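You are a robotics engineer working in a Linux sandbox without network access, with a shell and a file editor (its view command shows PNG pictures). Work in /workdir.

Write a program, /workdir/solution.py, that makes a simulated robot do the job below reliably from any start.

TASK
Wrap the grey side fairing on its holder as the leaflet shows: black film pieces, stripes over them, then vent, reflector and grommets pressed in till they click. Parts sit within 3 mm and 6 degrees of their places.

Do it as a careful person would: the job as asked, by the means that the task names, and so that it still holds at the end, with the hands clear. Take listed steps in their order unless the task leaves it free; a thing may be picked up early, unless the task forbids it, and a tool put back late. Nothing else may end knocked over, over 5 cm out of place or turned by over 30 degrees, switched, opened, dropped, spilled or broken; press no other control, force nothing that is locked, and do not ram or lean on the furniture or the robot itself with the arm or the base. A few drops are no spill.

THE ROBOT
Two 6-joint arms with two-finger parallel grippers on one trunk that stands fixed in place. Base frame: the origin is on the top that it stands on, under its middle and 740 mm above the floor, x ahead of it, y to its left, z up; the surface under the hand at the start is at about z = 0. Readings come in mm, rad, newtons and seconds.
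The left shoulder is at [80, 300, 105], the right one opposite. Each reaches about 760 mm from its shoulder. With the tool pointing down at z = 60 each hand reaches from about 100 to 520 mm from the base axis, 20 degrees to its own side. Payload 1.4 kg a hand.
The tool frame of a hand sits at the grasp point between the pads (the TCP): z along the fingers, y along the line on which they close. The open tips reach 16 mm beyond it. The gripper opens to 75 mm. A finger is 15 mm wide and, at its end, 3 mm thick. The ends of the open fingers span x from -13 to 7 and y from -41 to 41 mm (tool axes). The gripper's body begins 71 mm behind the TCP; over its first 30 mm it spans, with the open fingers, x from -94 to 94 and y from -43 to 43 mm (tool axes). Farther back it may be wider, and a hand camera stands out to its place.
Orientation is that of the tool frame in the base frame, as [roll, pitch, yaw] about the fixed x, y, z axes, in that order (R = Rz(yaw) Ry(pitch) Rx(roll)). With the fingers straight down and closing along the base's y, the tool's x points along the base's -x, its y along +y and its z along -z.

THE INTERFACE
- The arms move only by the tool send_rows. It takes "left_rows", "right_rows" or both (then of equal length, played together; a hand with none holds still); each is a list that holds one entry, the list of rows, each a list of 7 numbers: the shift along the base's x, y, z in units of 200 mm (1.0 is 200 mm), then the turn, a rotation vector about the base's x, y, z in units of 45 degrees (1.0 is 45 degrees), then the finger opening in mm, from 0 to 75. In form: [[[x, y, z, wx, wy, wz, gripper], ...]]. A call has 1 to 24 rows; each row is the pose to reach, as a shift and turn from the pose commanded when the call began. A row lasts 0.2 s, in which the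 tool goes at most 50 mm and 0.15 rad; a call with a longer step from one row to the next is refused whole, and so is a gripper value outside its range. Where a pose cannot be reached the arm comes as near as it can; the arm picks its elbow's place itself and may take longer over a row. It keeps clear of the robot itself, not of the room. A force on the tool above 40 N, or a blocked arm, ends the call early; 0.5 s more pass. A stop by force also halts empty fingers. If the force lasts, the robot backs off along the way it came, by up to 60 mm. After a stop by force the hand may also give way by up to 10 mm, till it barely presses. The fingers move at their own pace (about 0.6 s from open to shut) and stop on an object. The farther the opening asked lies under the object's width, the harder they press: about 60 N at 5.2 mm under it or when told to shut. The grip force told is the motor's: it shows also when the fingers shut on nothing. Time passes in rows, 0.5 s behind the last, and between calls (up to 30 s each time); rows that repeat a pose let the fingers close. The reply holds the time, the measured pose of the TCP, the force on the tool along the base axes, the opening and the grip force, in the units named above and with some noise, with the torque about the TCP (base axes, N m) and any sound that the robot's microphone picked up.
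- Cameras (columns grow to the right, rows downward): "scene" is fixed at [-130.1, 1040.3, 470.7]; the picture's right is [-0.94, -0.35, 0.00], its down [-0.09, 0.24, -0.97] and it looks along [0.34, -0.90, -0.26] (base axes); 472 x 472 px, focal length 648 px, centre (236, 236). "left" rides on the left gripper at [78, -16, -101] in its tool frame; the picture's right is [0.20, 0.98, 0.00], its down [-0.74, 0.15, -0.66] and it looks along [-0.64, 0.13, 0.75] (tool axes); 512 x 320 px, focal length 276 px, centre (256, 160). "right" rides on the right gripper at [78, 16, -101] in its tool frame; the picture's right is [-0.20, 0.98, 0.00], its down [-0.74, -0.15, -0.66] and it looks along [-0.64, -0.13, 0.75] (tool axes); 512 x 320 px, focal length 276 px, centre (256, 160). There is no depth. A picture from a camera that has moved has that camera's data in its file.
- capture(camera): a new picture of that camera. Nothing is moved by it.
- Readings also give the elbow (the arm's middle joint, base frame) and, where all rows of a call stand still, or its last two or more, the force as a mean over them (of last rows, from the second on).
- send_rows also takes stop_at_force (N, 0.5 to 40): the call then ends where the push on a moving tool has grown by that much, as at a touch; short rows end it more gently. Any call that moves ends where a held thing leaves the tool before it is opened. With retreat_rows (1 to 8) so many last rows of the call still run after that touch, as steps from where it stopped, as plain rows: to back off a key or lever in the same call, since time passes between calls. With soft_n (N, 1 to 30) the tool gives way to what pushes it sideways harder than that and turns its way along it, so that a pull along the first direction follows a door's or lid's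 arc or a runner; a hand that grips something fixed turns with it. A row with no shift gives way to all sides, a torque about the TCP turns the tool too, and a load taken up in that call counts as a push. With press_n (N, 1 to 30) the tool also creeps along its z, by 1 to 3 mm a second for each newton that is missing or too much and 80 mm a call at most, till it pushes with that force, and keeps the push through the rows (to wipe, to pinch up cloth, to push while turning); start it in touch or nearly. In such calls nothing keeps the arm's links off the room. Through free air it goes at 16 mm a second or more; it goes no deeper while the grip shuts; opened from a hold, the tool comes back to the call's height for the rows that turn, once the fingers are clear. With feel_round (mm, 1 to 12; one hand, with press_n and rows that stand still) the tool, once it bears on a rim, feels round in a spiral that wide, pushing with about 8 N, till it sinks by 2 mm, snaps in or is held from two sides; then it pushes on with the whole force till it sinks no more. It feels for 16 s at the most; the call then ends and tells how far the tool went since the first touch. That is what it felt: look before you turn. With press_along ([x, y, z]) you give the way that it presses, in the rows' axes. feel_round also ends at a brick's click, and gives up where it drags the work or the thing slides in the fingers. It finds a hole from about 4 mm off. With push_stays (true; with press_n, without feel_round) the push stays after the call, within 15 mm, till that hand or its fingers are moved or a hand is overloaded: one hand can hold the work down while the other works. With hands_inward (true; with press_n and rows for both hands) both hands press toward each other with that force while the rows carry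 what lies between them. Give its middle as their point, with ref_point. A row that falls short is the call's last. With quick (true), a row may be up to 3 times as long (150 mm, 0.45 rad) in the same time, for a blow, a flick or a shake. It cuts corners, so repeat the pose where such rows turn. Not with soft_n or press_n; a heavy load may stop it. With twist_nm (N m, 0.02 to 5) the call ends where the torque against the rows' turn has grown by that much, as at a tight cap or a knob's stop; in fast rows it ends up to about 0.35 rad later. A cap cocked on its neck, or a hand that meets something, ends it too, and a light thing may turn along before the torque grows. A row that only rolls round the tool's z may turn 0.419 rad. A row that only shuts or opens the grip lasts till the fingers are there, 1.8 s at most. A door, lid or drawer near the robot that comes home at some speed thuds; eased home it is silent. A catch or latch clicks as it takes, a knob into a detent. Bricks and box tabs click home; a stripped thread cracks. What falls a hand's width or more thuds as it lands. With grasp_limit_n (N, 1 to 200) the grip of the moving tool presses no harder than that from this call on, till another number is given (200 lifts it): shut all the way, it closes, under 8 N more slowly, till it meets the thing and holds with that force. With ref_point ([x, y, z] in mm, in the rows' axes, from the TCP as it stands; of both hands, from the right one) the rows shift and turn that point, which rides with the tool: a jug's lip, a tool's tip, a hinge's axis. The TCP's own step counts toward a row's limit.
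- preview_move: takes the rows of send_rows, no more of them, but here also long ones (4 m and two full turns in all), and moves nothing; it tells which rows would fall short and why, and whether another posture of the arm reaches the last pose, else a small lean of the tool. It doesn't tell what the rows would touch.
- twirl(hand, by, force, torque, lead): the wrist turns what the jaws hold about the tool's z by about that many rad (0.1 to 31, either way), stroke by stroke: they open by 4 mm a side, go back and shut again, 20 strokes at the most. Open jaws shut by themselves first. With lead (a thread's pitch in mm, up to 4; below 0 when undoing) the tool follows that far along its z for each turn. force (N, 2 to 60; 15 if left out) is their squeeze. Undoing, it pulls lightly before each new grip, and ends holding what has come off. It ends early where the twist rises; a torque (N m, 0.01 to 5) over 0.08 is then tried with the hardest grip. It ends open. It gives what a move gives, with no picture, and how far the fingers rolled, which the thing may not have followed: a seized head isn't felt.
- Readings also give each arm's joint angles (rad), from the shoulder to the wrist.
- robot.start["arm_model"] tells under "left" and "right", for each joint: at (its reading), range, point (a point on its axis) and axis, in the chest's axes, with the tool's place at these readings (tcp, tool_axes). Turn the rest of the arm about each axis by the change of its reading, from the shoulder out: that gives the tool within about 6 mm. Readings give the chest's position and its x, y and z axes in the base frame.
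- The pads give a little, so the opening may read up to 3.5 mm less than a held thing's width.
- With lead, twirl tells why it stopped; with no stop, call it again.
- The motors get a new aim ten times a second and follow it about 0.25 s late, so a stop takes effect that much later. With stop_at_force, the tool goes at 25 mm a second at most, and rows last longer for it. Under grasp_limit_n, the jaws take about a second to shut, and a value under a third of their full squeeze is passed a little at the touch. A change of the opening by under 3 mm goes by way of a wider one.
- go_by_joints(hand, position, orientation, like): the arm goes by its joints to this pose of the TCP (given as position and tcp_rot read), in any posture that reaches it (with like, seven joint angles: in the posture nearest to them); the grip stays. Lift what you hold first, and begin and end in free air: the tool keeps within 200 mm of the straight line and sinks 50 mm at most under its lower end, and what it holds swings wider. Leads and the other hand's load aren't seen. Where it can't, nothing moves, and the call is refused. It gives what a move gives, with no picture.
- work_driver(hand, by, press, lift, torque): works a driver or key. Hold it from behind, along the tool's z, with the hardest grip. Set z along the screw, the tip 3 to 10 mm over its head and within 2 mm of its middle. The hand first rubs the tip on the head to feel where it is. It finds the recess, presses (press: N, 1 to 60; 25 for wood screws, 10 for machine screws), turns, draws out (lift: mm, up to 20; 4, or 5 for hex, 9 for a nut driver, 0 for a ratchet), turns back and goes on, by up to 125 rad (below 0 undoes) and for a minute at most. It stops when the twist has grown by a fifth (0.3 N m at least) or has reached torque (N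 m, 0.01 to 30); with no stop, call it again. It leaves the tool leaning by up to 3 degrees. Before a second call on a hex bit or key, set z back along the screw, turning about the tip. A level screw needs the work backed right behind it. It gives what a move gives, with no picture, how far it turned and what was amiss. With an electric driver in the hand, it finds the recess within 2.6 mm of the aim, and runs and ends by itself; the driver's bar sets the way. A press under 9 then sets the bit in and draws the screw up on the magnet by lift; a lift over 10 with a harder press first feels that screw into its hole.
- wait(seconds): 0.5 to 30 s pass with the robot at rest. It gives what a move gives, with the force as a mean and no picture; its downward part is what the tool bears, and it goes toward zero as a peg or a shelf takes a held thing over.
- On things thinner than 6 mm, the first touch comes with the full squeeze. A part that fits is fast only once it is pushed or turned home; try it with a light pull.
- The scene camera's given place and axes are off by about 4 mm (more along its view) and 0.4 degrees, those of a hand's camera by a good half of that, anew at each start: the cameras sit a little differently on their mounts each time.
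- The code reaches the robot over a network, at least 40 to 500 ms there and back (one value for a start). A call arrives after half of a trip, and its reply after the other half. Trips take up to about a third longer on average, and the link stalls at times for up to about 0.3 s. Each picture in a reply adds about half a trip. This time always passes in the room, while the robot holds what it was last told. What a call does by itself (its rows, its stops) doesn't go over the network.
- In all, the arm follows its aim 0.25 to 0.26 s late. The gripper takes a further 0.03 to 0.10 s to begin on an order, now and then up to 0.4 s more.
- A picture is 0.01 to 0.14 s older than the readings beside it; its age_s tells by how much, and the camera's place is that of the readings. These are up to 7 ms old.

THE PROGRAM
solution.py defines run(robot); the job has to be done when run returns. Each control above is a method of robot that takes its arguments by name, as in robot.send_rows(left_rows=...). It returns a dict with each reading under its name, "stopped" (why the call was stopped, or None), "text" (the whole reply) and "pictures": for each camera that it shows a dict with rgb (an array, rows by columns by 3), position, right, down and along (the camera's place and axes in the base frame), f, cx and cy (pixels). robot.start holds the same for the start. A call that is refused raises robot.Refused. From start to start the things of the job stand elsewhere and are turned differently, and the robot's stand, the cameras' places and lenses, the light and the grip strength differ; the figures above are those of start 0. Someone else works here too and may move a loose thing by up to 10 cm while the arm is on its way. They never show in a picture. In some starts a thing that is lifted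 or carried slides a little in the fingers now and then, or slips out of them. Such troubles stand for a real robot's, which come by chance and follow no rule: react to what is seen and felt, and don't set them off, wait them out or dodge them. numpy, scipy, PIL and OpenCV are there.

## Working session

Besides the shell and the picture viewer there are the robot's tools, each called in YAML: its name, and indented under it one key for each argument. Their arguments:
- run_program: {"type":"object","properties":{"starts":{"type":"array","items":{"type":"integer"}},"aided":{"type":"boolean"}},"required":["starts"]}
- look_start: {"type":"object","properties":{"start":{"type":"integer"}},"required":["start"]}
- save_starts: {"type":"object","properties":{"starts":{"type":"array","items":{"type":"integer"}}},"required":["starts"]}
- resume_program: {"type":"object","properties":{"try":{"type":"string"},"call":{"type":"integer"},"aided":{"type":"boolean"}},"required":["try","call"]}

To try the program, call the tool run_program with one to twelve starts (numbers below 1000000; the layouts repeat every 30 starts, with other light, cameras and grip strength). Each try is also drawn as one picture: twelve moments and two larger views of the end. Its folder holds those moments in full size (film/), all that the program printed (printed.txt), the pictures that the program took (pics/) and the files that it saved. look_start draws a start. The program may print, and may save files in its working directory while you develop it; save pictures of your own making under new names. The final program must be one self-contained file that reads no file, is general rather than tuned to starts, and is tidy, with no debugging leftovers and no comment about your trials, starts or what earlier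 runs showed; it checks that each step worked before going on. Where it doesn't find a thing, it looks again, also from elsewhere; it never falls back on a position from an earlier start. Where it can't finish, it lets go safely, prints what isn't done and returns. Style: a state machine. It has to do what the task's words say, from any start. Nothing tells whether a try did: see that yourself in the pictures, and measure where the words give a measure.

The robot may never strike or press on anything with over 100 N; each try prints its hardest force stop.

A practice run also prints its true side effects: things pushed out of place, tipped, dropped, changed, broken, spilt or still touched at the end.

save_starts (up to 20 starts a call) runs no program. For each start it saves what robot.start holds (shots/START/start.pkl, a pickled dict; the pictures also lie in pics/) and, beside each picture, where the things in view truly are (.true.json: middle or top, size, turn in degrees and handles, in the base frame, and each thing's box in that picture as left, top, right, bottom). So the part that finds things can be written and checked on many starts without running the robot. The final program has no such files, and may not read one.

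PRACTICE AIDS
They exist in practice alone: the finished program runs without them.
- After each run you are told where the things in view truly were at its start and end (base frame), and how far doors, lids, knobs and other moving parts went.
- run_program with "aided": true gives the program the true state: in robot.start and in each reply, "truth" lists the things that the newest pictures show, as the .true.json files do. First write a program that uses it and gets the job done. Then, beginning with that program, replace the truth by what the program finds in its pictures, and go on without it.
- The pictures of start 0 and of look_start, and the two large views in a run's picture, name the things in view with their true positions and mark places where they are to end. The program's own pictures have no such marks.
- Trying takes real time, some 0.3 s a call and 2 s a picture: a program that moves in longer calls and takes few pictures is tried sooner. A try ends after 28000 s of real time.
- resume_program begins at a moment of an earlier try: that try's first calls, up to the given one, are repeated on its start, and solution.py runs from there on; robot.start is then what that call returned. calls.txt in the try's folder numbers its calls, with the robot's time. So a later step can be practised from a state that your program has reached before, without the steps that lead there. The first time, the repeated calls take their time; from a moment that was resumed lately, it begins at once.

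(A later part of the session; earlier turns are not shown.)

```bash
cd /workdir && cat src/h_film.py
```

```text
# ------------------------------------------------------------------------------ sticking films

PITCHES, ROLLS = grid(deg(np.arange(10, 71, 5)), deg([0, -12, 12, -24, 24]))
SKEWS = deg(np.arange(-60, 61, 5))
BEFORE_TAB = shift(-24 * Z)
# As the fingers shut they draw back, so that the lower one lifts the tab's end on an arc of this radius.
SCOOP = 29
# A film is peeled at one of these angles to its liner.
PEEL_ANGLES = deg([70, 90])
ROCKING = deg([7, -7, 9, -9, 12, -12, 14, -14])
# The stations of the holding hand.
PINCHING, STARTED, PEELED, RAISED, HANGING, TRAILING, RESTING, LYING = range(8)
# The tab's heights at the last four, as shares of the way from resting to hanging free or to lying flat.
SHARES = (1, 0.5, 0, -1)
# A film comes in to land from this far above where it hangs free.
ALOFT = 16 * Z
CLINGING_SLOPE = deg(2.5)
# A film is pressed down with so many newtons, at spots this far apart.
PRESS, SPACING = 6, 12


def pinch_poses(side, skew, pitches, rolls):
    """The tool on a tab, in the film's axes: its pads slope down toward the film by the pitch."""
    return turn(Y, pitches) @ turn(X, rolls) @ turn(Z, skew) @ frame(np.zeros(3), side * Y, X)


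def pinch_opening(pitch):
    return 2 * SCOOP * np.sin(np.minimum(pitch + deg(15), deg(72)))


def scooping(side, skew, opening):
    """From the pinch to where the tool is when the fingers are that far open, in the tool's frame."""
    beyond = SCOOP - np.sqrt(SCOOP ** 2 - (opening / 2) ** 2) + 0.05 * opening
    return shift(np.multiply.outer(beyond, vec(-side * np.sin(skew), 0, np.cos(skew))))


def cheapest_chain(costs, changes):
    """Picks a column in each row of costs; changes[k, i, j] is the price of going on from column i to j."""
    total, choices = costs[0], []
    for row, change in zip(costs[1:], changes):
        options = total[:, None] + change
        choices.append(options.argmin(0))
        total = options.min(0) + row
    chain = [total.argmin()]
    for choice in reversed(choices):
        chain.append(choice[chain[-1]])
    return total.min(), chain[::-1]


class FilmWork:
    """The states that take one film from its liner to the fairing. Each returns the next state.

    One arm holds the film's tab. The other, the helper, watches it land and pins it down.
    """

    def __init__(self, cell, film):
        self.cell, self.film, self.name = cell, film, film.name
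        self.holder = cell.arms[film.hand]
        self.helper = self.holder.other
        self.angle = self.side = self.skew = self.pitches = self.rolls = None
        self.offset, self.share, self.looks = np.zeros(3), 1, 0
        self.fairing = self.shape = self.waiting = None
        self.on_liner = film.on_liner

    def begin(self):
        return self.approach

    def recovery(self, state):
        """The state to go on with after trouble in that state."""
        return {self.pinch: self.find_again, self.peel: self.find_again,
                self.land: self.lift, self.steer: self.lift}.get(state, state)

    def give_up(self, state):
        """Lays a film that hangs from the hand back on its liner, and lets go."""
        arm = self.holder
        if state in (self.carry, self.land, self.ease, self.steer, self.lift):
            tools = self.tools()
            self.bring(tools[RAISED])
            arm.glide(*tools[RAISED::-1], pace=10)
        arm.set_grip(AJAR)
        arm.glide(arm.tool @ BEFORE_TAB, pace=6)

    @property
    def target(self):
        return self.cell.fairing @ self.film.target

    @property
    def lying(self):
        """The film's pose on the fairing, as last seen."""
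        x, y, heading = self.shape[:3]
        return self.film.target @ shift([x, y, 0]) @ turn(Z, heading)

    # Planning.

    def natural(self, pitch, share):
        """The shape that the film should have at that height. Its far end trails in from beyond its place."""
        film = self.film
        height = np.interp(share, (-1, 0, 1), film.heights(pitch))
        ahead = (4 + 0.08 * film.free) * max(share, 0) + film.creep
        return np.r_[ahead, 0, 0, 0, film.droop(pitch, height)]

    def stations(self, angle, pitches):
        """The hold on the film at each station, for each pitch."""
        film = self.film
        tab = self.cell.blocks[film.hand] @ self.on_liner @ shift(film.hold)
        pinch = tab @ shift(film.hinge * ((1 - np.cos(pitches))[..., None] * X + np.sin(pitches)[..., None] * Z))
        slope = vec(1 - np.cos(angle), 0, np.sin(angle))
        peel = [tab @ shift(way) for way in (34 * slope, (film.free + 12) * slope, (film.free + 12) * slope + 16 * Z)]
        lay = [self.target @ shift([film.bent(self.natural(pitch, share), film.hold) + ALOFT * (share == 1)
                                    for pitch in pitches]) for share in SHARES]
        return np.array(np.broadcast_arrays(pinch, *peel, *lay))

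    def drawn_back(self, tools, pitches):
        """Where the holder may go when it has let go: back along the tab, straight or aslant."""
        return np.array([shift(apply(turn(Y, pitches), aside * Y - 22 * X) @ self.target[:3, :3].T) @ tools
                         for aside in (0, -12, 12)])

    def plan(self):
        """Chooses how the tab is pinched, and how the fingers lean at each station."""
        arm = self.holder
        liking = abs(PITCHES - deg(37)) / deg([10, 100, 100, 100, 60, 40, 20, 20])[:, None]
        liking[PINCHING] += np.where(PITCHES < deg(24), np.inf, np.maximum(PITCHES - deg(45), 0) / deg(2))
        liking += (ROLLS / deg(12)) ** 2 * vec(2, 1.5, 0.7, 0.2, 0.7, 1e9, 1e9, 1e9)[:, None]
        change = 2 * (PITCHES[:, None] - PITCHES) ** 2 + 2 * (ROLLS[:, None] - ROLLS) ** 2
        stations = {angle: self.stations(angle, PITCHES) for angle in PEEL_ANGLES}
        best = (1e9, None)
        choices = [((skew / deg(25)) ** 2 + 6 * (angle != PEEL_ANGLES[0]), angle, skew, side)
                   for angle in PEEL_ANGLES for skew in SKEWS for side in (1, -1)]
        for price, angle, skew, side in sorted(choices):
            if price > best[0]:
                break
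            tools = stations[angle] @ pinch_poses(side, skew, PITCHES, ROLLS)
            costs = liking + arm.strain(tools.reshape(-1, 4, 4), SHUT).reshape(liking.shape)
            for away in (scooping(side, skew, pinch_opening(PITCHES)), BEFORE_TAB):
                costs[PINCHING] += arm.strain(tools[PINCHING] @ away, pinch_opening(deg(35)))
            costs[LYING] += np.min([arm.strain(away, AJAR) for away in self.drawn_back(tools[LYING], PITCHES)], 0)
            for rock in ROCKING[2:4] if self.film.broad else ():
                rocked = stations[angle][PINCHING] @ shift(10 * Z) @ pinch_poses(side, skew, PITCHES, ROLLS + rock)
                costs[PINCHING] += np.minimum(arm.strain(rocked, SHUT), 8) / 2
            cost, chain = cheapest_chain(costs, change * vec(1, 1, 1, 1, 1, 3, 30)[:, None, None])
            if cost + price < best[0]:
                best = cost + price, (angle, side, skew, PITCHES[chain], ROLLS[chain])
        if best[1] is None:
            raise Trouble(f'the {arm.hand} arm cannot bring the {self.name} to its place')
        self.angle, self.side, self.skew, self.pitches, self.rolls = best[1]

    def tools(self):
        holds = self.stations(self.angle, self.pitches).diagonal().transpose(2, 0, 1)
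        return holds @ pinch_poses(self.side, self.skew, self.pitches, self.rolls)

    def attitude(self, share):
        return [np.interp(share, SHARES[::-1], angles[:RAISED:-1]) for angles in (self.pitches, self.rolls)]

    def expected(self, share):
        return self.natural(self.attitude(share)[0], share)

    def over_facet(self, share, away=0):
        """The holder's tool pose at that height over the facet, with all that has been corrected."""
        hold = self.film.bent(self.expected(share), self.film.hold) + self.offset + away
        return self.target @ shift(hold) @ pinch_poses(self.side, self.skew, *self.attitude(share))

    @property
    def aloft(self):
        """The holder's tool pose from which the film comes in to land."""
        return self.over_facet(1, ALOFT)

    # Taking the film.

    def see_block(self, spread):
        """Brings the block's pose up to date with the holder's camera; tells whether it was found."""
        arm, cell = self.holder, self.cell
        fit = fit_block(arm.snap(), cell.blocks[arm.hand], cell.films_on(arm.hand), spread)
        if fit is not None:
            cell.set_block(arm.hand, fit.pose)
        return fit is not None

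    def approach(self):
        """Brings the open fingers before the tab, and makes sure where it is."""
        self.cell.park(self.helper)
        for _ in range(3):
            self.plan()
            self.holder.travel(self.tools()[PINCHING] @ BEFORE_TAB, pinch_opening(self.pitches[PINCHING]), rest=2)
            if self.see_block(2 * NEARLY_KNOWN):
                return self.pinch
            self.cell.find_block(self.holder)
        raise Trouble(f'the {self.name} is not to be seen on its liner')

    def pinch(self):
        arm = self.holder
        arm.glide(self.tools()[PINCHING] @ shift(-20 * Z), self.tools()[PINCHING], pace=8, rest=2)
        self.see_block(NEARLY_KNOWN)
        pinch = self.tools()[PINCHING]
        way = pinch @ scooping(self.side, self.skew, np.linspace(arm.grip, 4, 11))
        arm.glide(way[0], pace=5, rest=2)
        arm.play(arm.solve(way[1:]), 4, gradually=True)
        arm.settle(pinch, 1.2, 2)
        arm.set_grip(SHUT)
        return self.peel

    def rock_loose(self, tool):
        """Rocks the tab from side to side under a light pull, for a harder one would tip the block."""
        arm, pads = self.holder, pinch_poses(self.side, self.skew, 0, 0)
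        for angle in ROCKING:
            rocked = tool @ inv(pads) @ turn(X, angle) @ pads
            if np.isfinite(arm.strain(rocked[None], SHUT)[0]):
                arm.follow(arm.solve(rocked[None]), pace=10, rest=1, in_air=False)
                if norm(arm.lag()) < 3:
                    return True
        return False

    def peel(self):
        """Lifts the plate behind the tab straight up first, for pushed along itself it would jam."""
        arm, tools = self.holder, self.tools()
        upward = shift(self.cell.blocks[arm.hand][:3, :3] @ vec(4, 0, 11))
        lifted = upward @ tools[PINCHING]
        way = np.vstack([line_through([tools[PINCHING], lifted]),
                         between(lifted, tools[STARTED], np.arange(1, 11) / 10),
                         line_through(tools[STARTED:RAISED + 1])])
        for part in np.split(way, [3, 4, 5, 6, 8, 10, 13, 16]):
            arm.follow(arm.solve(part), pace=6 if len(part) <= 3 else 10, in_air=False)
            if norm(arm.lag()) > 5.5 and np.isfinite(arm.strain(part[-1:], SHUT)[0]):
                if not self.rock_loose(part[-1]) and norm(arm.lag()) > 16:
                    arm.glide(tools[PINCHING], pace=4, in_air=False)
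                    self.let_go(tools[PINCHING] @ BEFORE_TAB)
                    raise Trouble(f'the {self.name} does not come off its liner')
        view = arm.snap().without(apply(arm.tool, self.hanging(self.film.plates())), 5)
        points = apply(self.on_liner, self.film.spots(4, 3))
        points = apply(self.cell.blocks[arm.hand], points[points[:, 0] > LINER[0, 0] + 3])
        points = points[view.shows(points)]
        if len(points) > 5 and (whiteness(*view.colours(view.project(points))) > 0).mean() < 0.45:
            raise Trouble(f'the {self.name} is still on its liner')
        return self.carry

    def find_again(self):
        """Sees how the film lies on its liner after it was missed or lost."""
        view, block = self.cell.find_block(self.holder)
        edges = Edges.polygon(self.film.outline, self.film.kind, 3)
        x, y, heading = grid([0, -12, 12], [0, -12, 12], deg([0, -12, 12]))
        fit = max((Fit([view], lambda v, pose: edges, guess, (8, 8, 0.01, 1e-4, 1e-4, 0.15), (10, 7, 5, 3, 2))
                   for guess in block @ self.on_liner @ shift(np.c_[x, y, 0 * x]) @ turn(Z, heading)),
                  key=lambda fit: fit.found)
        if fit.share < 0.55:
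            raise Trouble(f'the {self.name} is not on its liner')
        self.on_liner = inv(block) @ fit.pose
        return self.approach

    def hanging(self, points):
        """Where points of the film are, in the tool's frame, when it hangs from the raised hand."""
        film, pitch = self.film, self.pitches[RAISED]
        shape = np.r_[0, 0, 0, 0, film.droop(pitch)]
        return apply(inv(pinch_poses(self.side, self.skew, pitch, self.rolls[RAISED])),
                     film.bent(shape, points) - film.bent(shape, film.hold))

    def bring(self, tool):
        with self.holder.carrying(self.hanging(np.outer(self.film.joints[1:], X)), 8):
            self.holder.travel(tool, pace=25, rest=4)

    def carry(self):
        arm = self.holder
        self.bring(self.aloft)
        self.cell.sight_fairing(arm, self.bare(arm.snap(), self.expected(1), ALOFT))
        return self.land

    # Putting it in its place.

    def bare(self, view, shape, away=0):
        """The view without what the film covers when it has that shape."""
        return view.without(apply(self.target, self.film.bent(shape, self.film.plates()) + away), 6)

    def measure(self, view, expected):
        """Sees which shape the film has on the fairing; tells whether it was found."""
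        film, cell = self.film, self.cell
        fit = fit_fairing(self.bare(view, expected), self.fairing, cell.done, 2 * NEARLY_KNOWN, (7, 5, 3, 2, 2))
        if fit is not None:
            self.fairing = fit.pose
        elif self.fairing is cell.fairing:
            return False
        shape = fit_film(view, film, self.fairing @ film.target, expected)
        if shape is not None:
            self.shape = shape
        return shape is not None

    def watch(self, *shapes):
        """Finds a place from where the helper sees the film in these shapes; tells whether it has the first."""
        film, target = self.film, self.target
        outline = Edges.polygon(film.outline, film.kind, 10).points
        points = np.vstack([apply(target, film.bent(shape, outline[outline[:, 0] > film.held + 6]) + 2 * Z)
                            for shape in shapes])
        for aside in (0.15 * X, 0.6 * X, -0.3 * X, 0.15 * X - 0.5 * target[:3, 0]):
            view = self.helper.look_at(points, 200, aside - 0.45 * target[:3, 0] - target[:3, 2])
            self.fairing = self.cell.fairing
            if view is not None and self.measure(view, shapes[0]):
                return True
        return False

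    def land(self):
        """Trails the film's far end onto the fairing."""
        self.share, self.looks, self.shape = 0.35, 0, None
        way = [self.aloft, *map(self.over_facet, (1, 0.9, 0.75, 0.55, self.share))]
        self.holder.claim = list(self.holder.solve(np.array([way[0], self.over_facet(0), self.over_facet(-1)])))
        self.holder.glide(*way, pace=8, rest=2, in_air=False)
        return self.ease if self.film.broad else self.steer

    def ease(self):
        """Peeling leaves a broad film bent at the fingertips. It settles on the fairing as they ease."""
        self.holder.set_grip(3)
        self.holder.set_grip(SHUT)
        return self.steer

    def lift(self):
        """Lifts the film off the fairing, to land it anew."""
        self.holder.glide(*map(self.over_facet, (0.55, 0.75, 0.9, 1)), self.aloft, pace=8, rest=2)
        return self.land

    def tab_astray(self, expected):
        return self.film.bent(self.shape, self.film.hold) - self.film.bent(expected, self.film.hold)

    def steer(self):
        """Slides the film's far end about until the helper sees that the film will lie in its place."""
        expected = self.expected(self.share)
        if not (self.shape is not None and self.measure(self.helper.snap(), expected)
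                or self.watch(expected, self.expected(-1))):
            raise Trouble(f'the {self.name} is not to be seen on the fairing')
        astray, heading = self.shape[:2] - expected[:2], self.shape[2]
        if self.share == 0 and max(norm(astray), abs(heading) / deg(1.8)) < 0.7 + 0.07 * self.looks:
            return self.lower
        self.looks += 1
        if self.looks > 30:
            raise Trouble(f'the {self.name} will not go to its place')
        self.offset[:2] -= astray * (1 if norm(astray) > 4 or self.share else 0.6)
        self.offset[2] = np.clip(self.offset[2] - 0.5 * self.tab_astray(expected)[2], -4, 4)
        if abs(heading) > deg(0.9):
            self.turn_hand(-heading, expected)
        if norm(astray) < 4 and abs(heading) < deg(3 + 0.1 * self.looks):
            self.share = 0
        # Coming from above each time takes up the joints' play in the way that the last descent will.
        _, resting, hanging = self.film.heights(self.pitches[RESTING])
        above = self.over_facet(min(self.share + 7 / (hanging - resting), 0.7))
        self.holder.glide(above, self.over_facet(self.share), pace=5, rest=2, in_air=False)
        return self.steer

    def lower(self):
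        """Lets the film down step by step. Its far end is steered till it clings; then the tab follows it."""
        lying, resting, _ = self.film.heights(self.pitches[RESTING])
        drop = 4.5 if self.shape[-1] > CLINGING_SLOPE else 22
        shares = np.linspace(self.share, max(self.share - drop / (resting - lying), -1), 4)[1:]
        self.share, expected = shares[-1], self.expected(shares[-1])
        self.holder.glide(*map(self.over_facet, shares), pace=5, rest=2, in_air=False)
        if not self.measure(self.helper.snap(), expected):
            self.shape = np.r_[self.shape[:3], expected[3:]]
        if self.share == -1:
            return self.pin
        self.offset -= self.tab_astray(np.r_[self.shape[:3], expected[3:]]) * (0.4, 0.4, 0.5)
        if self.shape[-1] > CLINGING_SLOPE:
            self.offset[:2] -= 0.8 * (self.shape[:2] - expected[:2])
        self.offset[2] = np.clip(self.offset[2], -4, 4)
        return self.lower

    def turn_hand(self, angle, shape):
        """Turns the film about its middle, as far as the holder can follow, if need be at another pitch."""
        skew, offset, pitches, pitch = self.skew, self.offset, self.pitches, shape[4]
        ahead, down = self.film.line(shape[4:])[-1]
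        for part, tilt in itertools.product((0.7, 0.35, 0), deg([0, 5, -5, 10, -10])):
            self.skew, self.pitches = skew + part * angle / np.cos(pitch), np.clip(pitches + tilt, *PITCHES[[0, -1]])
            self.offset = offset - part * angle * (ahead + down * np.tan(pitch) - self.film.length / 2) * Y
            tools = np.array([self.over_facet(share) for share in (0.35, 0, -1)])
            if part == 0 or np.isfinite(self.holder.strain(tools, SHUT, ('fairing',))).all():
                break

    # Sticking it down.

    def fingertips_on(self, arm, spots):
        """Free tool poses that set the shut fingertips on these spots of the film, or None."""
        lying = self.cell.fairing @ self.lying
        return arm.fingertips_on(apply(lying, spots), lying[:3, 2])

    def dab(self, arm, tools):
        """Presses the film down at each of the tool poses, and stays pressing at the last."""
        normal = self.target[:3, 2]
        arm.travel(hovering(tools[0], normal), SHUT)
        arm.glide(shift(9 * normal) @ tools[0], pace=8, rest=1)
        arm.settle(shift(8 * normal) @ tools[0], 1.3, 3)
        pecks = arm.pecks(tools, normal, PRESS)
        for _ in range(len(pecks) + 2):
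            some, last = pecks[:3], len(pecks) <= 3
            if arm.play(some.reshape(-1, 6)[:-2 if last else None], in_air=False):
                if last and -arm.lag() @ normal > 3:
                    return
                pecks = pecks[-1:] if last else pecks[3:]
        raise Trouble(f'the {self.name} was not pressed down')

    def lift_off(self, arm, tool):
        normal = self.target[:3, 2]
        arm.glide(tool, shift(6 * normal) @ tool, hovering(tool, normal), pace=10, rest=1)

    def pin_poses(self):
        """The helper's poses for pressing down as much of the film's far end as it reaches, or None."""
        film = self.film
        xs = film.length / 2 - np.arange(9, max(0.3 * film.free, 19), 9)
        spots = np.c_[xs, [np.mean(film.span(x)) for x in xs], 0 * xs]
        reached = (self.fingertips_on(self.helper, spots[:count]) for count in range(len(xs), 0, -1))
        return next((tools for tools in reached if tools is not None), None)

    def pin(self):
        """The helper presses the film's far end down, and stays there while the holder lets go."""
        holder = self.holder
        aways = self.drawn_back(self.over_facet(-1), self.pitches[LYING])
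        away = aways[holder.strain(aways, AJAR).argmin()]
        holder.claim = [holder.solve(away)]
        tools = self.pin_poses()
        if tools is None:
            raise Trouble(f'the {self.helper.hand} arm cannot reach the {self.name}')
        self.dab(self.helper, tools)
        self.let_go(away)
        holder.claim = []
        self.lift_off(self.helper, tools[-1])
        self.waiting = [self.film.spots(SPACING, 4.5)[::-1]]
        return self.smooth

    def let_go(self, away):
        self.holder.set_grip(AJAR)
        self.holder.glide(away, pace=6, in_air=False)

    def smooth(self):
        """Presses the film down, from its far end to its tab, as much of it as one arm reaches."""
        spots = self.waiting[0]
        for arm in (self.helper, self.holder):
            self.cell.park(arm.other)
            tools = self.fingertips_on(arm, spots)
            if tools is not None:
                self.dab(arm, tools)
                self.lift_off(arm, tools[-1])
                del self.waiting[0]
                return self.smooth if self.waiting else self.check
        if len(spots) < 2:
            raise Trouble(f'neither arm can press the {self.name} down')
        self.waiting[:1] = np.array_split(spots, 2)
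        return self.smooth

    def check(self):
        self.cell.park(self.holder)
        if not self.watch(0 * self.shape):
            self.cell.faults.append(f'the {self.name} was laid, but could not be checked')
        elif norm(self.shape[:2]) > TOLERANCE or abs(self.shape[2]) > TURN_TOLERANCE:
            self.cell.faults.append(f'the {self.name} lies {norm(self.shape[:2]):.1f} mm and '
                                    f'{np.degrees(abs(self.shape[2])):.0f} degrees off its place')
        self.cell.done[self.name] = self.lying
        return None
```

```bash
cd /workdir && ls runs/070_start1051 | head; ls runs/070_start1051/film; cat runs/070_start1051/printed.txt; cat x_short.py; cat hook.py | head -80; cat src/j_job.py
```

```text
calls.txt
film
film.png
pics
printed.txt
solution.py
00_0s.png
01_38s.png
02_105s.png
03_154s.png
04_249s.png
05_358s.png
06_561s.png
07_787s.png
08_990s.png
09_1160s.png
10_1431s.png
11_1605s.png
Done: survey of the bench
Done: long film
Done: tapered film
Done: pointed film
Done: short film
Done: red stripe
Done: teal stripe
Trouble in state touch: the vent does not find its hole
Done: vent
Done: reflector
Done: grommet
Done: grommet
Done: grommet
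The fairing is wrapped and fitted.
LIMITS[:]=[8,300]
def tilt(arm):
    return [t.get('tilt',t.get('tilt_deg',0)) for t in arm.reply.get('truth') or [] if 'short' in t['name'] and 'film' in t['name']]
_ease=FilmWork.ease
def _eases(n):
    def ease(s):
        s.holder.snap(); log('RES before',tilt(s.holder))
        for k in range(n):
            _ease(s); s.holder.snap(); log('RES eased',tilt(s.holder))
    return ease
watch(FilmWork,'measure',lambda r,s,v,e: log('RES tilt',tilt(s.holder)))
watch(FilmWork,'carry',lambda r,s: log('RES carried',tilt(s.holder)))
@dev
def run(robot):
    global SPACING
    job=make_job(robot); v=variant()%2
    SPACING=24
    FilmWork.ease=_eases(1+v)
    job.queue[1:]=[job.queue[4]]
    drive(job)
# ---- dev hook (not in the final program)
import pickle as _pk, sys as _sys, time as _time, traceback as _tb, types as _ty, io as _io
np.set_printoptions(precision=2,suppress=True,linewidth=200)
_REC=[]; _LOG=open('log.txt','w',buffering=1); _N=[0]; _CK={}
def log(*a): _LOG.write(' '.join(map(str,(f'[{_N[0]}]',*a)))+'\n')
_T0=_time.time(); LIMITS=[30,600]
class _Timeout(BaseException): pass
class _Robot:
    def __init__(s,r): s.r=r; s.start=r.start; s.Refused=r.Refused; _REC.append(('start',{},r.start))
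    def __getattr__(s,name):
        def call(**k):
            if _time.time()-_T0>LIMITS[0]*60 or _N[0]-(RESUME[1] if RESUME else 0)>LIMITS[1]: raise _Timeout()
            o=getattr(s.r,name)(**k); _REC.append((name,k,o)); _N[0]+=1
            if name!='capture':
                extra=[l for l in o['text'].split('\n') if l and not l.startswith(('stops so far','t:','left_','right_','chest','left joints','right joints'))]
                if extra and name!='preview_move': log('  !',name,[a for a in k if 'rows' in a],' | '.join(extra)[:300])
            return o
        return call
class _P(_pk.Pickler):
    def persistent_id(s,o):
        if isinstance(o,type) and o.__name__=='Refused': return ('refused',)
        if isinstance(o,_Robot): return 'robot'
        if isinstance(o,Film): return ('film',FILMS.index(o))
        if isinstance(o,type) and globals().get(o.__name__) is o and o is not Rotation: return ('class',o.__name__)
        if isinstance(o,Part): return ('part',PARTS.index(o))
def _dump(o): b=_io.BytesIO(); _P(b).dump(o); return b.getvalue()
def _load(b,robot):
    class U(_pk.Unpickler):
        def persistent_load(s,p): return robot if p=='robot' else robot.Refused if p[0]=='refused' else FILMS[p[1]] if p[0]=='film' else PARTS[p[1]] if p[0]=='part' else globals()[p[1]]
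    return U(_io.BytesIO(b)).load()
def dev(main):
    def run(robot):
        t=_time.process_time()
        try: main(_Robot(robot))
        except _Timeout: log('WATCHDOG'); print('DEV WATCHDOG')
        except Exception: log(_tb.format_exc()); print('DEV CRASH')
        finally: log('cpu',_time.process_time()-t); _pk.dump(_REC,open('rec.pkl','wb')); _pk.dump(_CK,open('ck.pkl','wb'))
    return run
def watch(owner,name,say):
    f=getattr(owner,name) if not isinstance(owner,dict) else owner[name]
    def g(*a,**k):
        r=f(*a,**k); say(r,*a,**k); return r
    g.__name__=name
    if isinstance(owner,dict): owner[name]=g
    else: setattr(owner,name,g)
def _st(T): return step_of(T)*[1,1,1,57.3,57.3,57.3]
_fit0=Fit.__init__
def _fit(s,views,e,pose,spread,reaches):
    _fit0(s,views,e,pose,spread,reaches); log('   fit',_sys._getframe(1).f_code.co_name,f'{s.found}/{s.seen}',_st(inv(pose)@s.pose))
Fit.__init__=_fit
def print(*a,_p=print): log('PRINT',*a); _p(*a)
def make_job(robot):
    if not RESUME: return Job(robot)
    ck=_pk.load(open(f'/workdir/runs/{RESUME[0]}/ck.pkl','rb')); _N[0]=RESUME[1]
    return _load(ck[RESUME[1]],robot)
def drive(job,stop=lambda name,piece: False):
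    _JOB[:]=[job]
    while job.state!=job.end:
        name,piece=job.state.__name__,getattr(job.state.__self__,'name','')
        _CK[_N[0]]=_dump(job)
        if name not in ('steer','lower'): log('STATE',name,piece,'t',job.cell.arms['left'].reply['t'])
        if stop(name,piece): break
        if _time.time()-_T0>LIMITS[0]*60: raise _Timeout()
        job.step()
watch(FilmWork,'plan',lambda r,s: log('plan',s.name,'pitch',np.degrees(s.pitches).round(),'roll',np.sign(s.rolls),'skew %.0f'%np.degrees(s.skew),'side',s.side,'angle %.0f'%np.degrees(s.angle)))
def _meas(r,s,v,ex):
    if not r: log('measure FAILED'); return
    f=s.film; h=f.hold; tip=vec(f.length/2,0,0); ta=f.bent(s.shape,tip)-f.bent(ex,tip); tb=f.bent(s.shape,h)-f.bent(ex,h)
    if not ex[4:].any(): log('FINAL',s.name,'x y deg',s.shape[:3]*(1,1,57.3),'corner %.1f'%norm(f.bent(s.shape,f.outline)-f.outline).max(),'col',np.percentile(v.colours(v.project(apply(s.fairing@f.target,f.bent(s.shape,f.spots(5,3))))),(10,50,90),axis=1).T.ravel().round(1)); return
    log('meas S%.2f r%d'%(s.share,s.looks),'tip %5.1f %5.1f'%tuple(ta[:2]),'tab %5.1f %5.1f %5.1f'%tuple(tb),'hd %4.1f'%np.degrees(s.shape[2]),'sl %2.0f'%np.degrees(s.shape[-1]),'off',s.offset.round(1),'skew %.0f'%np.degrees(s.skew),'F' if s.fairing is not s.cell.fairing else '-')
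watch(FilmWork,'measure',_meas)
def _blk(s,spread,f=FilmWork.see_block):
    a=s.tools()[PINCHING]; r=f(s,spread); b=s.tools()[PINCHING]; B=s.cell.blocks[s.holder.hand][:3,:3]
    log('see_block',r,'moved',(place(b)-place(a))@B,'tool off',(place(s.holder.tool)-place(b))@B); return r
FilmWork.see_block=_blk
watch(FilmWork,'dab',lambda r,s,a,tools: log('dab',a.hand,len(tools),'off',(place(a.tool)-place(tools[-1]))@(s.cell.fairing@s.lying)[:3,:3],'lean %.0f'%np.degrees(np.arccos(-tools[0][:3,2]@(s.cell.fairing@s.lying)[:3,2])),'force',a.force))
_LAG=[]
watch(Arm,'lag',lambda r,s: _LAG.append(int(round(norm(r)))) if _sys._getframe(2).f_code.co_name=='peel' else None)
watch(FilmWork,'peel',lambda r,s: (log('lags',_LAG),_LAG.clear()))
def variant():
# ----------------------------------------------------------------------------------- the job

TRIES = 5


class Job:
    """The state machine. A state is a method that returns the next state, or None when its work is done.

    A state that fails raises Trouble, or the robot refuses a call. Its work then names the state to go on
    with, a few times.
    """

    def __init__(self, robot):
        self.cell = Cell(robot)
        self.queue = ([Survey(self.cell)] + [FilmWork(self.cell, film) for film in FILMS]
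                      + [PartWork(self.cell, part) for part in PARTS for _ in part.places])
        self.state, self.troubles = self.queue[0].begin, []

    def next_work(self):
        print(f'Done: {self.queue.pop(0).name}')
        self.troubles = []
        return self.queue[0].begin if self.queue else self.finish

    def give_up(self):
            self.queue[0].give_up(self.troubles[-1])
        self.cell.faults += [f'the {work.name} is not done' for work in self.queue]
        return self.finish

    def finish(self):
        """Takes the hands clear, and tells how it went."""
        for arm in self.cell.arms.values():
            arm.claim = []
                self.cell.park(arm)
        print('Amiss: ' + '; '.join(self.cell.faults) if self.cell.faults else 'The fairing is wrapped and fitted.')
        return self.end

    def end(self):
        """The last state."""

    def step(self):
        try:
            self.state = self.state() or self.next_work
        except Exception as trouble:
            print(f'Trouble in state {self.state.__name__}: {trouble}')
            self.troubles.append(self.state)
            hopeless = isinstance(trouble, Hopeless) or len(self.troubles) >= TRIES
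            self.state = self.give_up if hopeless else self.queue[0].recovery(self.state)

    def run(self):
        while self.state != self.end:
            self.step()


def run(robot):
    Job(robot).run()
```

```bash
cd /workdir && cat src/d_things.py; cat pm.py; cat meas.py
```

```text
# ---------------------------------------------------------------------- shapes of the things

TOLERANCE, TURN_TOLERANCE = 3, deg(6)

# The fairing's frame: x from nose to tail, y away from the robot, z up from the bench.
TOP = np.array([(-58.6, -13.9, 42), (43.2, -13.9, 42), (43.2, 19.8, 42), (-58.6, 19.8, 42)])
RIM = np.array([(-136.2, 9.4, 25.0), (-95.9, -38.0, 33.8), (-86.4, -49.3, 30.0), (39.6, -57.1, 27.3),
                (74.8, -39.0, 33.5), (105.5, -23.2, 25.2), (95.2, 42.8, 28.0), (77.1, 45.2, 32.9),
                (-40.5, 61.1, 27.2), (-85.9, 36.5, 36.0)])
FOOT = RIM[[0, 2, 3, 5, 6, 8]] * (1, 1, 0) + (0, 0, 13)
FACETS = {'near': np.vstack([TOP[0], RIM[1:5], TOP[1]]), 'tail': np.vstack([TOP[1], RIM[4:8], TOP[2]]),
          'far': np.vstack([TOP[2], RIM[7:], TOP[3]]), 'nose': np.vstack([TOP[3], RIM[9], RIM[:2], TOP[0]])}
SLOT = np.array([(-50.4, -3.2, 42), (7.5, -7.2, 42), (7.5, 12.7, 42), (-50.4, 8.7, 42)])
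REFLECTOR_HOLE = vec(27.35, 2.77, 42)
LUG_HOLES = np.array([(29.4, 68.3, 24.1), (122.05, 10.5, 24.1), (-52.4, -68.0, 24.1)])
TRAY = np.array([(-1, -1, 0), (1, -1, 0), (1, 1, 0), (-1, 1, 0)]) * (148, 94, 0) + (0, 0, 20)


def plane_through(polygon):
    normal = unit(np.cross(polygon, np.roll(polygon, -1, 0)).sum(0))
    return np.r_[normal, normal @ polygon.mean(0)]


def wall(a, b):
    normal = unit(np.cross(b - a, Z))
    return np.r_[normal, normal @ a]


def inset(polygon, margin):
    walls = np.array([wall(a, b) for a, b in sides(polygon)])
    return np.array([np.r_[np.linalg.solve([u[:2], v[:2]], [u[3] - margin, v[3] - margin]), 0]
                     for u, v in zip(np.roll(walls, 1, 0), walls)])


FAIRING = Solid([plane_through(face) for face in (TOP, *FACETS.values())] + [wall(a, b) for a, b in sides(FOOT)])


# A film that juts out this far begins to hang down.
BENDING_LENGTH = 48
# A film whose far end rests at this slope still slides; once it lies flat its glue clings.
RESTING_SLOPE = deg(11)


class Film:
    """A film piece. Its frame lies in its middle, with x pointing away from the tab.

    target is its place on the fairing and on_liner its place on its hand's liner block. It bends
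    like a chain of plates. The fingertips reach to x = held on the first plate, hinge before its end.
    It creeps back by creep as it is pinned and let go.
    A shape of the film is its shift (x, y) and heading from the target, its sideways lean, and
    the slopes of its plates.
    """

    def __init__(self, name, hand, facet, lane, kind=DARK_GREY, stripe=None, creep=0.0):
        self.name, self.hand, self.facet, self.kind = name, hand, facet, kind
        self.creep = creep
        plane = plane_through(FACETS[facet])
        self.target = frame(FACETS[facet].mean(0), SIDE[hand] * X, plane[:3])
        if stripe is None:
            outline = inset(apply(inv(self.target), FACETS[facet]) * (1, 1, 0), 1.5)
            middle = (outline.min(0) + outline.max(0)) / 2
            self.outline, self.target = outline - middle, self.target @ shift(middle)
        else:
            x, y, length, slant = stripe
            self.target[:3, 3] = x, y, (plane[3] - plane[:2] @ (x, y)) / plane[2]
            self.outline = np.array([(u * (length - abs(slant)) / 2 + v * slant / 2, 6 * v, 0)
                                     for u, v in ((-1, -1), (1, -1), (1, 1), (-1, 1))])
        self.length = np.ptp(self.outline[:, 0])
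        self.on_liner = shift([self.length / 2 - 108, lane, 70.5])
        self.broad = np.ptp(self.outline[:, 1]) > 55
        self.joints = np.linspace(-0.5, 0.5, round(self.length / 23.5) + 1) * self.length
        self.held = min(self.joints[1] - 9.5, self.joints[0] + 14)
        self.hinge, self.free = self.joints[1] - self.held, self.length / 2 - self.held
        low, high = self.span(self.held - 4)
        leeway = max((high - low) / 2 - 12, 0)
        foremost = self.outline[self.outline[:, 0].argmin(), 1]
        self.hold = vec(self.held, np.clip(foremost, (low + high) / 2 - leeway, (low + high) / 2 + leeway), 0)

    def span(self, x):
        """From where to where in y the film reaches at x."""
        ys = [a[1] + (b[1] - a[1]) * (x - a[0]) / (b[0] - a[0]) for a, b in sides(self.outline)
              if (a[0] <= x) != (b[0] <= x)]
        return min(ys), max(ys)

    def line(self, slopes):
        """How far the end of each plate is ahead of and below the hold."""
        lengths = np.diff(np.r_[self.held, self.joints[1:]])
        return np.cumsum(np.c_[np.cos(slopes), np.sin(slopes)] * lengths[:, None], 0)

    @functools.lru_cache(None)
    def droop(self, pitch, height=np.inf):
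        """The plates' slopes when the tab is held at this pitch and height over a surface."""
        link = self.joints[1] - self.joints[0]
        widths, hinges = (vec(*(np.ptp(self.span(x)) for x in self.joints[1:-1] + off)) for off in (link / 2, 0.01))

        def slopes(bends):
            return pitch + np.r_[0, np.cumsum(bends)]

        def energy(bends):
            down = self.line(slopes(bends))[:, 1]
            return ((BENDING_LENGTH / link) ** 3 * hinges @ bends ** 2 - widths @ (down[1:] + down[:-1]) / link
                    + 10 * (np.maximum(down - height, 0) ** 2).sum())

        return slopes(minimize(energy, np.r_[-pitch, np.zeros(len(hinges) - 1)]).x)

    @functools.lru_cache(None)
    def heights(self, pitch):
        """How high over a surface the tab is when the film lies flat, rests on its far end, and hangs free."""
        heights = np.linspace(0.2, 1, 17) * self.line(self.droop(pitch))[-1, 1]
        lying = 4 + 10 * np.sin(pitch)
        resting = np.interp(RESTING_SLOPE, [self.droop(pitch, height)[-1] for height in heights], heights)
        return lying, max(resting, lying + 3), heights[-1]

    def bent(self, shape, points):
        """Where points of the film are, in the target's frame, when it has that shape."""
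        x, y, heading, lean, *slopes = shape
        back, up = (np.interp(points[..., 0], self.joints,
                              np.r_[np.cumsum((np.diff(self.joints) * part(slopes))[::-1])[::-1], 0])
                    for part in (np.cos, np.sin))
        points = np.stack([np.maximum(points[..., 0], self.length / 2) - back, points[..., 1] + lean * up, up], -1)
        return apply(shift([x, y, 0]) @ turn(Z, heading), points)

    def plates(self):
        """Points on the outline of each plate."""
        return np.array([[(x, y, 0) for x in np.linspace(a + 0.1, b - 0.1, 4) for y in self.span(x)]
                         for a, b in zip(self.joints, self.joints[1:])])

    def spots(self, spacing, margin):
        """Points all over the film, row after row from the tab on."""
        ends = vec(margin - self.length / 2), vec(self.length / 2 - margin)
        points = []
        for k, x in enumerate(ends[0] + np.r_[0, spaced(*ends, spacing)] * (ends[1] - ends[0])):
            low, high = self.span(x)
            half = max((high - low) / 2 - margin, 0)
            ys = (low + high) / 2 + (np.linspace(-half, half, 1 + int(np.ceil(2 * half / spacing))) if half > 3 else 0)
            points += [(x, y, 0) for y in np.atleast_1d(ys)[::(-1) ** k]]
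        return np.array(points)


FILMS = [Film('long film', 'right', 'near', 74.2),
         Film('tapered film', 'left', 'far', -74.2),
         Film('pointed film', 'left', 'nose', 8.2, creep=0.3),
         Film('short film', 'right', 'tail', -5.9, creep=1.6),
         Film('red stripe', 'left', 'far', 84.5, RED, (-5.1, 33.0, 80, -10), creep=0.5),
         Film('teal stripe', 'right', 'near', -84.4, TEAL, (-10.6, -27.15, 102, 10))]

# A liner block's frame: x from the edge with the tabs to the back, z up from the bench.
BLOCK = vec(84, 105, 71)
LINER = np.array([(-1, -1, 0), (1, -1, 0), (1, 1, 0), (-1, 1, 0)]) * (82.3, 102.5, 0) + (0, 0, 70)


def lathe(*rings):
    """The corners of a round convex body with these (radius, z) rings."""
    circle = apply(turn(Z, np.arange(20) * np.pi / 10), X)
    return np.vstack([radius * circle + z * Z for radius, z in rings])


def slab(*corner_pairs):
    """The corners of a convex body: each (x, y, z) and its mirror image in y."""
    return np.vstack([corner_pairs, np.multiply(corner_pairs, (1, -1, 1))])


class Part:
    """A kind of press-in part. Its frame lies under its head, with the peg along -z.

    The pads hold it at the height grip_at. rests lists the tilts in which it stays on the bench, each with
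    the greatest tilt from which it settles there. The fairing bears so many newtons on it without tipping.
    """

    def __init__(self, name, pieces, places, grip_at, rests, bears, lens=False, bore=0):
        self.name, self.pieces, self.places, self.lens, self.bore = name, pieces, places, lens, bore
        self.grip_at, self.rests, self.bears = grip_at, deg([*rests, (180, 360)]), bears
        points = np.vstack(pieces)
        self.low, self.high = points.min(0), points.max(0)
        self.middle, self.radius = (self.low + self.high) / 2, norm(self.high - self.low) / 2
        self.points, self.depth = points, -self.low[2]
        self.round = self.high[0] < 1.2 * self.high[1]
        if self.round:
            tilts = [(heading, tilt, 0) for tilt in range(0, 181, 18)
                     for heading in 360 * spaced([0], [360 * np.sin(deg(tilt))], 18)]
        else:
            tilts = itertools.product(range(0, 360, 10), [0], range(0, 360, 30))
        self.attitudes = np.array([turn(Z, a) @ turn(Y, b) @ turn(X, c) for a, b, c in deg(list(tilts))])

    def width(self, grasp):
        """How wide the part is between fingers that hold it so."""
        return np.ptp(self.points @ grasp[..., :3, 1, None], axis=-2)[..., 0] - (0 if self.round else 5)

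    def edges(self, view, pose):
        edges = Edges.outline(self.pieces, [DARK] * len(self.pieces), view, pose)
        sight = unit(apply(inv(pose), view.eye))[2]
        if self.lens and sight > 0:
            return Edges.join([edges[edges.points[:, 2] < 6.3], Edges.outline(self.pieces[-1:], [ORANGE], view, pose)])
        if self.bore and abs(sight) > 0.5:
            return Edges.join([edges, Edges.circle((self.high if sight > 0 else self.low) * Z, self.bore, DARK, 10)])
        return edges


LOUVRES = [slab((x - 3, w, 2.1), (x + 3, w, 2.1), (x + 1.4, w, 11.9), (x + 2.1, w, 11.9))
           for x, w in np.linspace((-24.2, 5.6), (23.8, 9.2), 7)]
VENT = Part('vent', [*LOUVRES, slab((-32.4, 9.6, 0), (-32.4, 9.6, 2.1), (32.4, 13.9, 0), (32.4, 13.9, 2.1)),
                     slab((-28, 5.3, 0), (-28, 5.3, -7), (28, 9.3, 0), (28, 9.3, -7))],
            {'vent': SLOT.mean(0)}, grip_at=9.5, rests=[(0, 35), (59, 75), (114, 135)], bears=20)
REFLECTOR = Part('reflector', [lathe((11.9, 0), (11.9, 6.3)), lathe((3, 0), (3, -9)),
                               lathe((11.1, 6.4), (11.1, 9), (9, 11))],
                 {'reflector': REFLECTOR_HOLE}, grip_at=3.8, rests=[(0, 6), (45, 60), (90, 106)], bears=20, lens=True)
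GROMMET = Part('grommet', [lathe((9.3, 0), (9.3, 8.4), (8, 9.6)), lathe((5.5, 0), (5.5, -6.2), (4.3, -7.4))],
               {f'grommet {k + 1}': hole for k, hole in enumerate(LUG_HOLES)},
               grip_at=5, rests=[(0, 14), (63, 66), (90, 110)], bears=11, bore=2.5)
PARTS = [VENT, REFLECTOR, GROMMET]


"""pm.py RUN cols scale n,n,n -> v/m.png (pictures of a final-build try)"""
import sys,glob,cv2,numpy as np
run,cols,sc=sys.argv[1],int(sys.argv[2]),float(sys.argv[3]); ims=[]
for item in sys.argv[4].split(','):
    r,n=(item.split(':') if ':' in item else (run,item))
    f=glob.glob(f'/workdir/runs/*{r}/pics/{int(n):03d}_*.png'); f=sorted(f)[-1]
    im=cv2.imread(f); im=(255*(im/255.)**0.6).astype(np.uint8); im=cv2.resize(im,None,fx=sc,fy=sc,interpolation=cv2.INTER_CUBIC)
    cv2.putText(im,f'{r[-4:]}:{n}',(3,14),0,0.5,(0,255,255),1); ims.append(im)
while len(ims)%cols: ims.append(0*ims[0])
cv2.imwrite('/workdir/v/m.png',np.vstack([np.hstack(ims[i:i+cols]) for i in range(0,len(ims),cols)]))
"""meas.py RUN_PREFIX start:fx,fy ... : measures each film in its check picture, independent of the arm calibration"""
import sys,glob,json,re,cv2,numpy as np,core as c
from multiprocessing import Pool
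MOUNT={}
def mount(hand):
    if hand not in MOUNT:
        s=c.SIDE[hand]; MOUNT[hand]=c.TIP_TO_TCP@c.frame(c.vec(78,-16*s,-101),c.vec(0.2*s,0.98,0),c.vec(-0.64,0.13*s,0.75))
    return MOUNT[hand]
def view(f):
    j=json.load(open(f[:-3]+'json')); rgb=cv2.imread(f)[...,::-1].astype(np.float32); w=c.wood_colour(rgb)
    v=c.View(rgb,c.WOOD*np.median(rgb) if w is None else w,j['f'],c.camera_pose(j)); hand='left' if 'left' in f[-10:] else 'right'
    tool=v.camera@c.inv(mount(hand)); v.cover([c.apply(tool,p) for p in c.finger_pieces(75)+[c.corners(*c.GRIPPER_BODY)]],9); return v
def checks(d):
    fs=sorted(f for f in glob.glob(d+'/pics/*.png') if 'scene' not in f); n=[int(f.split('/')[-1].split('_')[0]) for f in fs]
    calls=[i for i in range(1,len(fs)) if n[i]>70 and n[i]-n[i-1]>=12]; out=[]; k=0
    for i in calls:
        if k<6 and fs[i].endswith(('left' if c.FILMS[k].hand=='right' else 'right')+'.png') and fs[i-1][-8:]==fs[i][-8:] and fs[i-3][-8:]==fs[i][-8:] and n[i-1]-n[i-3]<=7: out.append(fs[i]); k+=1
    return out
def one(a):
    d,fx,fy=a; out=[]; done={}
    for film,f in zip(c.FILMS,checks(d)):
        v=view(f); best=None; cur={**done,film.name:film.target}
        def edges(v,pose):
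            e=c.fairing_edges(v,pose,cur); near=np.zeros(len(e),bool)
            for g in c.FILMS[:4]:
                if g.name in cur:
                    p=c.apply(c.inv(g.target),e.points); near|=(abs(p[:,2])<0.3)&(np.array([cv2.pointPolygonTest(g.outline[:,:2].astype(np.float32),tuple(map(float,q[:2])),True) for q in p])>-0.3)
            return e[~near]
        for dx in (-20,-10,0,10,20):
            for dy in (-20,-10,0,10,20):
                fit=c.Fit([v],lambda v,p:c.fairing_edges(v,p,cur),c.shift([fx+dx,fy+dy,0])@c.turn(c.Z,-np.pi/2),c.FREE,(16,12,10,7,5,3,2))
                if best is None or fit.found>best.found: best=fit
        fit=c.Fit([v],edges,best.pose,2*c.NEARLY_KNOWN,(3,2,2))
        sh=c.fit_film(v,film,fit.pose@film.target,np.zeros(3+len(film.joints)))
        done[film.name]=film.target
        if sh is None: out.append(f'{film.name[:5]} none {f[-13:-4]}'); continue
        done[film.name]=film.target@c.shift([*sh[:2],0])@c.turn(c.Z,sh[2])
        out.append(f'{film.name[:5]} {sh[0]:+.1f},{sh[1]:+.1f} {np.degrees(sh[2]):+.1f}d t{np.degrees(sh[4]):+.0f} ({fit.share:.2f})#{f.split("/")[-1][:3]}')
    return d[-4:]+' '+' | '.join(out)
if __name__=='__main__':
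    jobs=[(f'/workdir/runs/{sys.argv[1]}_start{a.split(":")[0]}',*map(float,a.split(':')[1].split(','))) for a in sys.argv[2:]]
    with Pool(2) as p:
        for r in p.imap(one,jobs): print(r,flush=True)
```

```bash
cd /workdir && ls runs/070_start1051/pics/*.png | sed 's/.*\///; s/.png//' | tr '\n' ' '; echo; sed -n 1,3p runs/070_start1051/calls.txt | cut -c1-300; awk 'NR>=395 && NR<=470' runs/070_start1051/calls.txt | cut -c1-170
```

```text
000_left 000_right 000_scene 006_left 008_left 011_left 014_left 016_left 019_left 022_left 024_left 027_left 031_right 033_right 037_right 041_right 043_right 047_right 051_right 053_right 055_right 061_left 063_right 066_right 068_right 096_right 098_right 103_left 105_left 108_left 110_left 112_left 114_left 117_left 119_left 121_left 123_left 163_left 166_left 168_left 184_left 186_left 191_right 193_right 195_right 197_right 199_right 201_right 203_right 205_right 208_right 210_right 245_right 249_left 251_left 266_left 268_left 274_right 276_right 278_right 280_right 282_right 307_right 310_right 312_right 334_right 336_right 341_left 343_left 345_left 347_left 349_left 377_left 381_left 383_left 396_left 398_left 401_right 403_right 405_right 407_right 409_right 428_right 432_right 434_right 448_right 450_right 453_left 455_left 457_left 459_left 461_left 464_left 466_left 482_left 484_left 488_left 491_left 494_right 497_left 499_left 501_left 503_left 506_left 510_left 513_left 515_left 518_left 521_left 524_left 533_left 547_left 549_left 551_left 555_right 558_right 562_right 564_right 567_right 574_right 576_right 578_right 582_right 585_right 588_right 591_right 595_right 611_right 613_right 615_right 618_right 621_right 624_right 626_right 630_right 649_right 651_right 653_right 657_right 660_right 663_right 665_right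 668_right 686_left 689_right 691_right 693_right 695_right 699_right 702_right 705_right 712_right 714_right 716_right 719_right 722_right 725_right 732_right 734_right 737_right 740_right 743_right 746_right 753_right 755_right 757_right 761_right 764_right 767_right 777_right 779_right 781_right 784_right 787_right 790_right 792_right 795_right 
1 1.4 s send_rows
2 2.7 s send_rows
3 3.9 s send_rows
395 854.6 s send_rows
396 855.6 s send_rows
397 856.8 s send_rows
398 858.9 s send_rows
399 859.0 s capture
400 864.7 s send_rows
401 864.8 s capture
402 867.5 s send_rows
403 871.5 s send_rows
404 871.5 s capture
405 874.2 s send_rows
406 874.2 s capture
407 876.5 s send_rows
408 876.5 s capture
409 878.5 s send_rows
410 878.5 s capture
411 880.3 s send_rows
412 880.3 s capture
413 882.2 s send_rows
414 882.3 s capture
415 884.2 s send_rows
416 884.3 s capture
417 887.2 s send_rows
418 888.3 s send_rows
419 889.5 s send_rows
420 892.5 s send_rows
421 893.5 s send_rows
422 894.8 s send_rows
423 896.4 s send_rows
424 899.4 s send_rows
425 900.4 s send_rows
426 901.6 s send_rows
427 906.4 s send_rows
428 911.1 s send_rows
429 915.5 s send_rows
430 917.1 s send_rows
431 921.2 s send_rows
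432 921.2 s capture
433 927.4 s send_rows
434 927.5 s capture
435 933.5 s send_rows
436 937.1 s send_rows
437 937.1 s capture
438 942.9 s send_rows
439 946.8 s send_rows
440 946.9 s capture
441 951.0 s send_rows
442 955.3 s send_rows
443 955.4 s capture
444 959.3 s send_rows
445 964.8 s send_rows
446 964.9 s capture
447 967.8 s send_rows
448 967.8 s capture
449 970.4 s send_rows
450 970.5 s capture
451 973.7 s send_rows
452 973.7 s capture
453 979.6 s send_rows
454 980.3 s send_rows
455 980.4 s capture
456 989.5 s send_rows
457 991.1 s send_rows
458 991.2 s capture
459 992.2 s send_rows
460 994.2 s send_rows
461 994.3 s capture
462 995.7 s send_rows
463 995.8 s capture
464 997.9 s send_rows
465 1000.0 s send_rows
466 1000.1 s capture
467 1005.9 s send_rows
468 1008.0 s send_rows
469 1008.1 s capture
470 1010.4 s send_rows
```

View /workdir/runs/070_start1051/film.png

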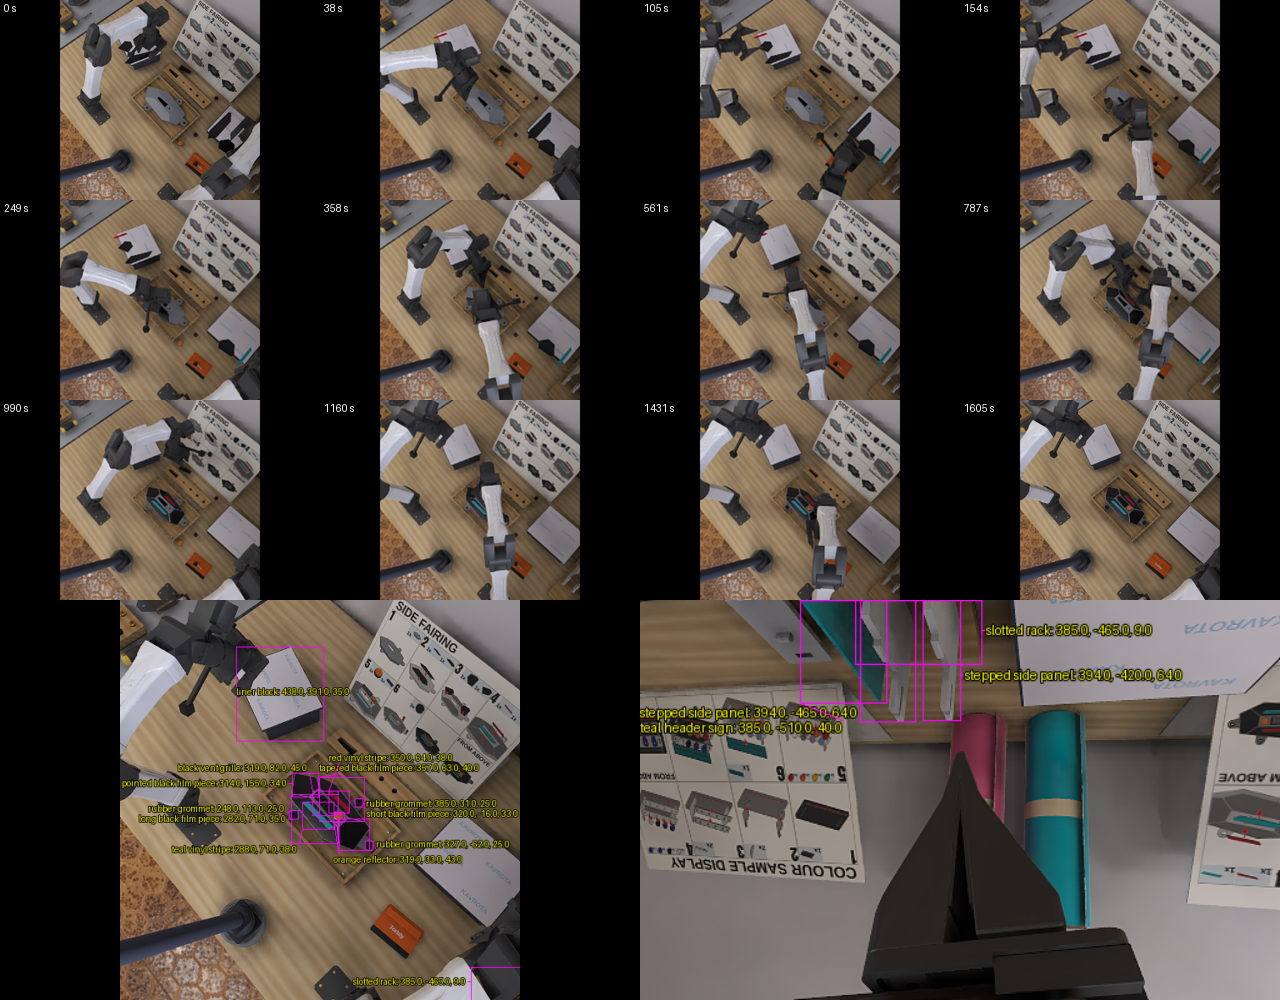

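```bash
cd /workdir && python3 pm.py 070_start1051 3 1.0 210,245,266,307,396,409,428,453,482,521,533,549
```

```text
(no output)
```

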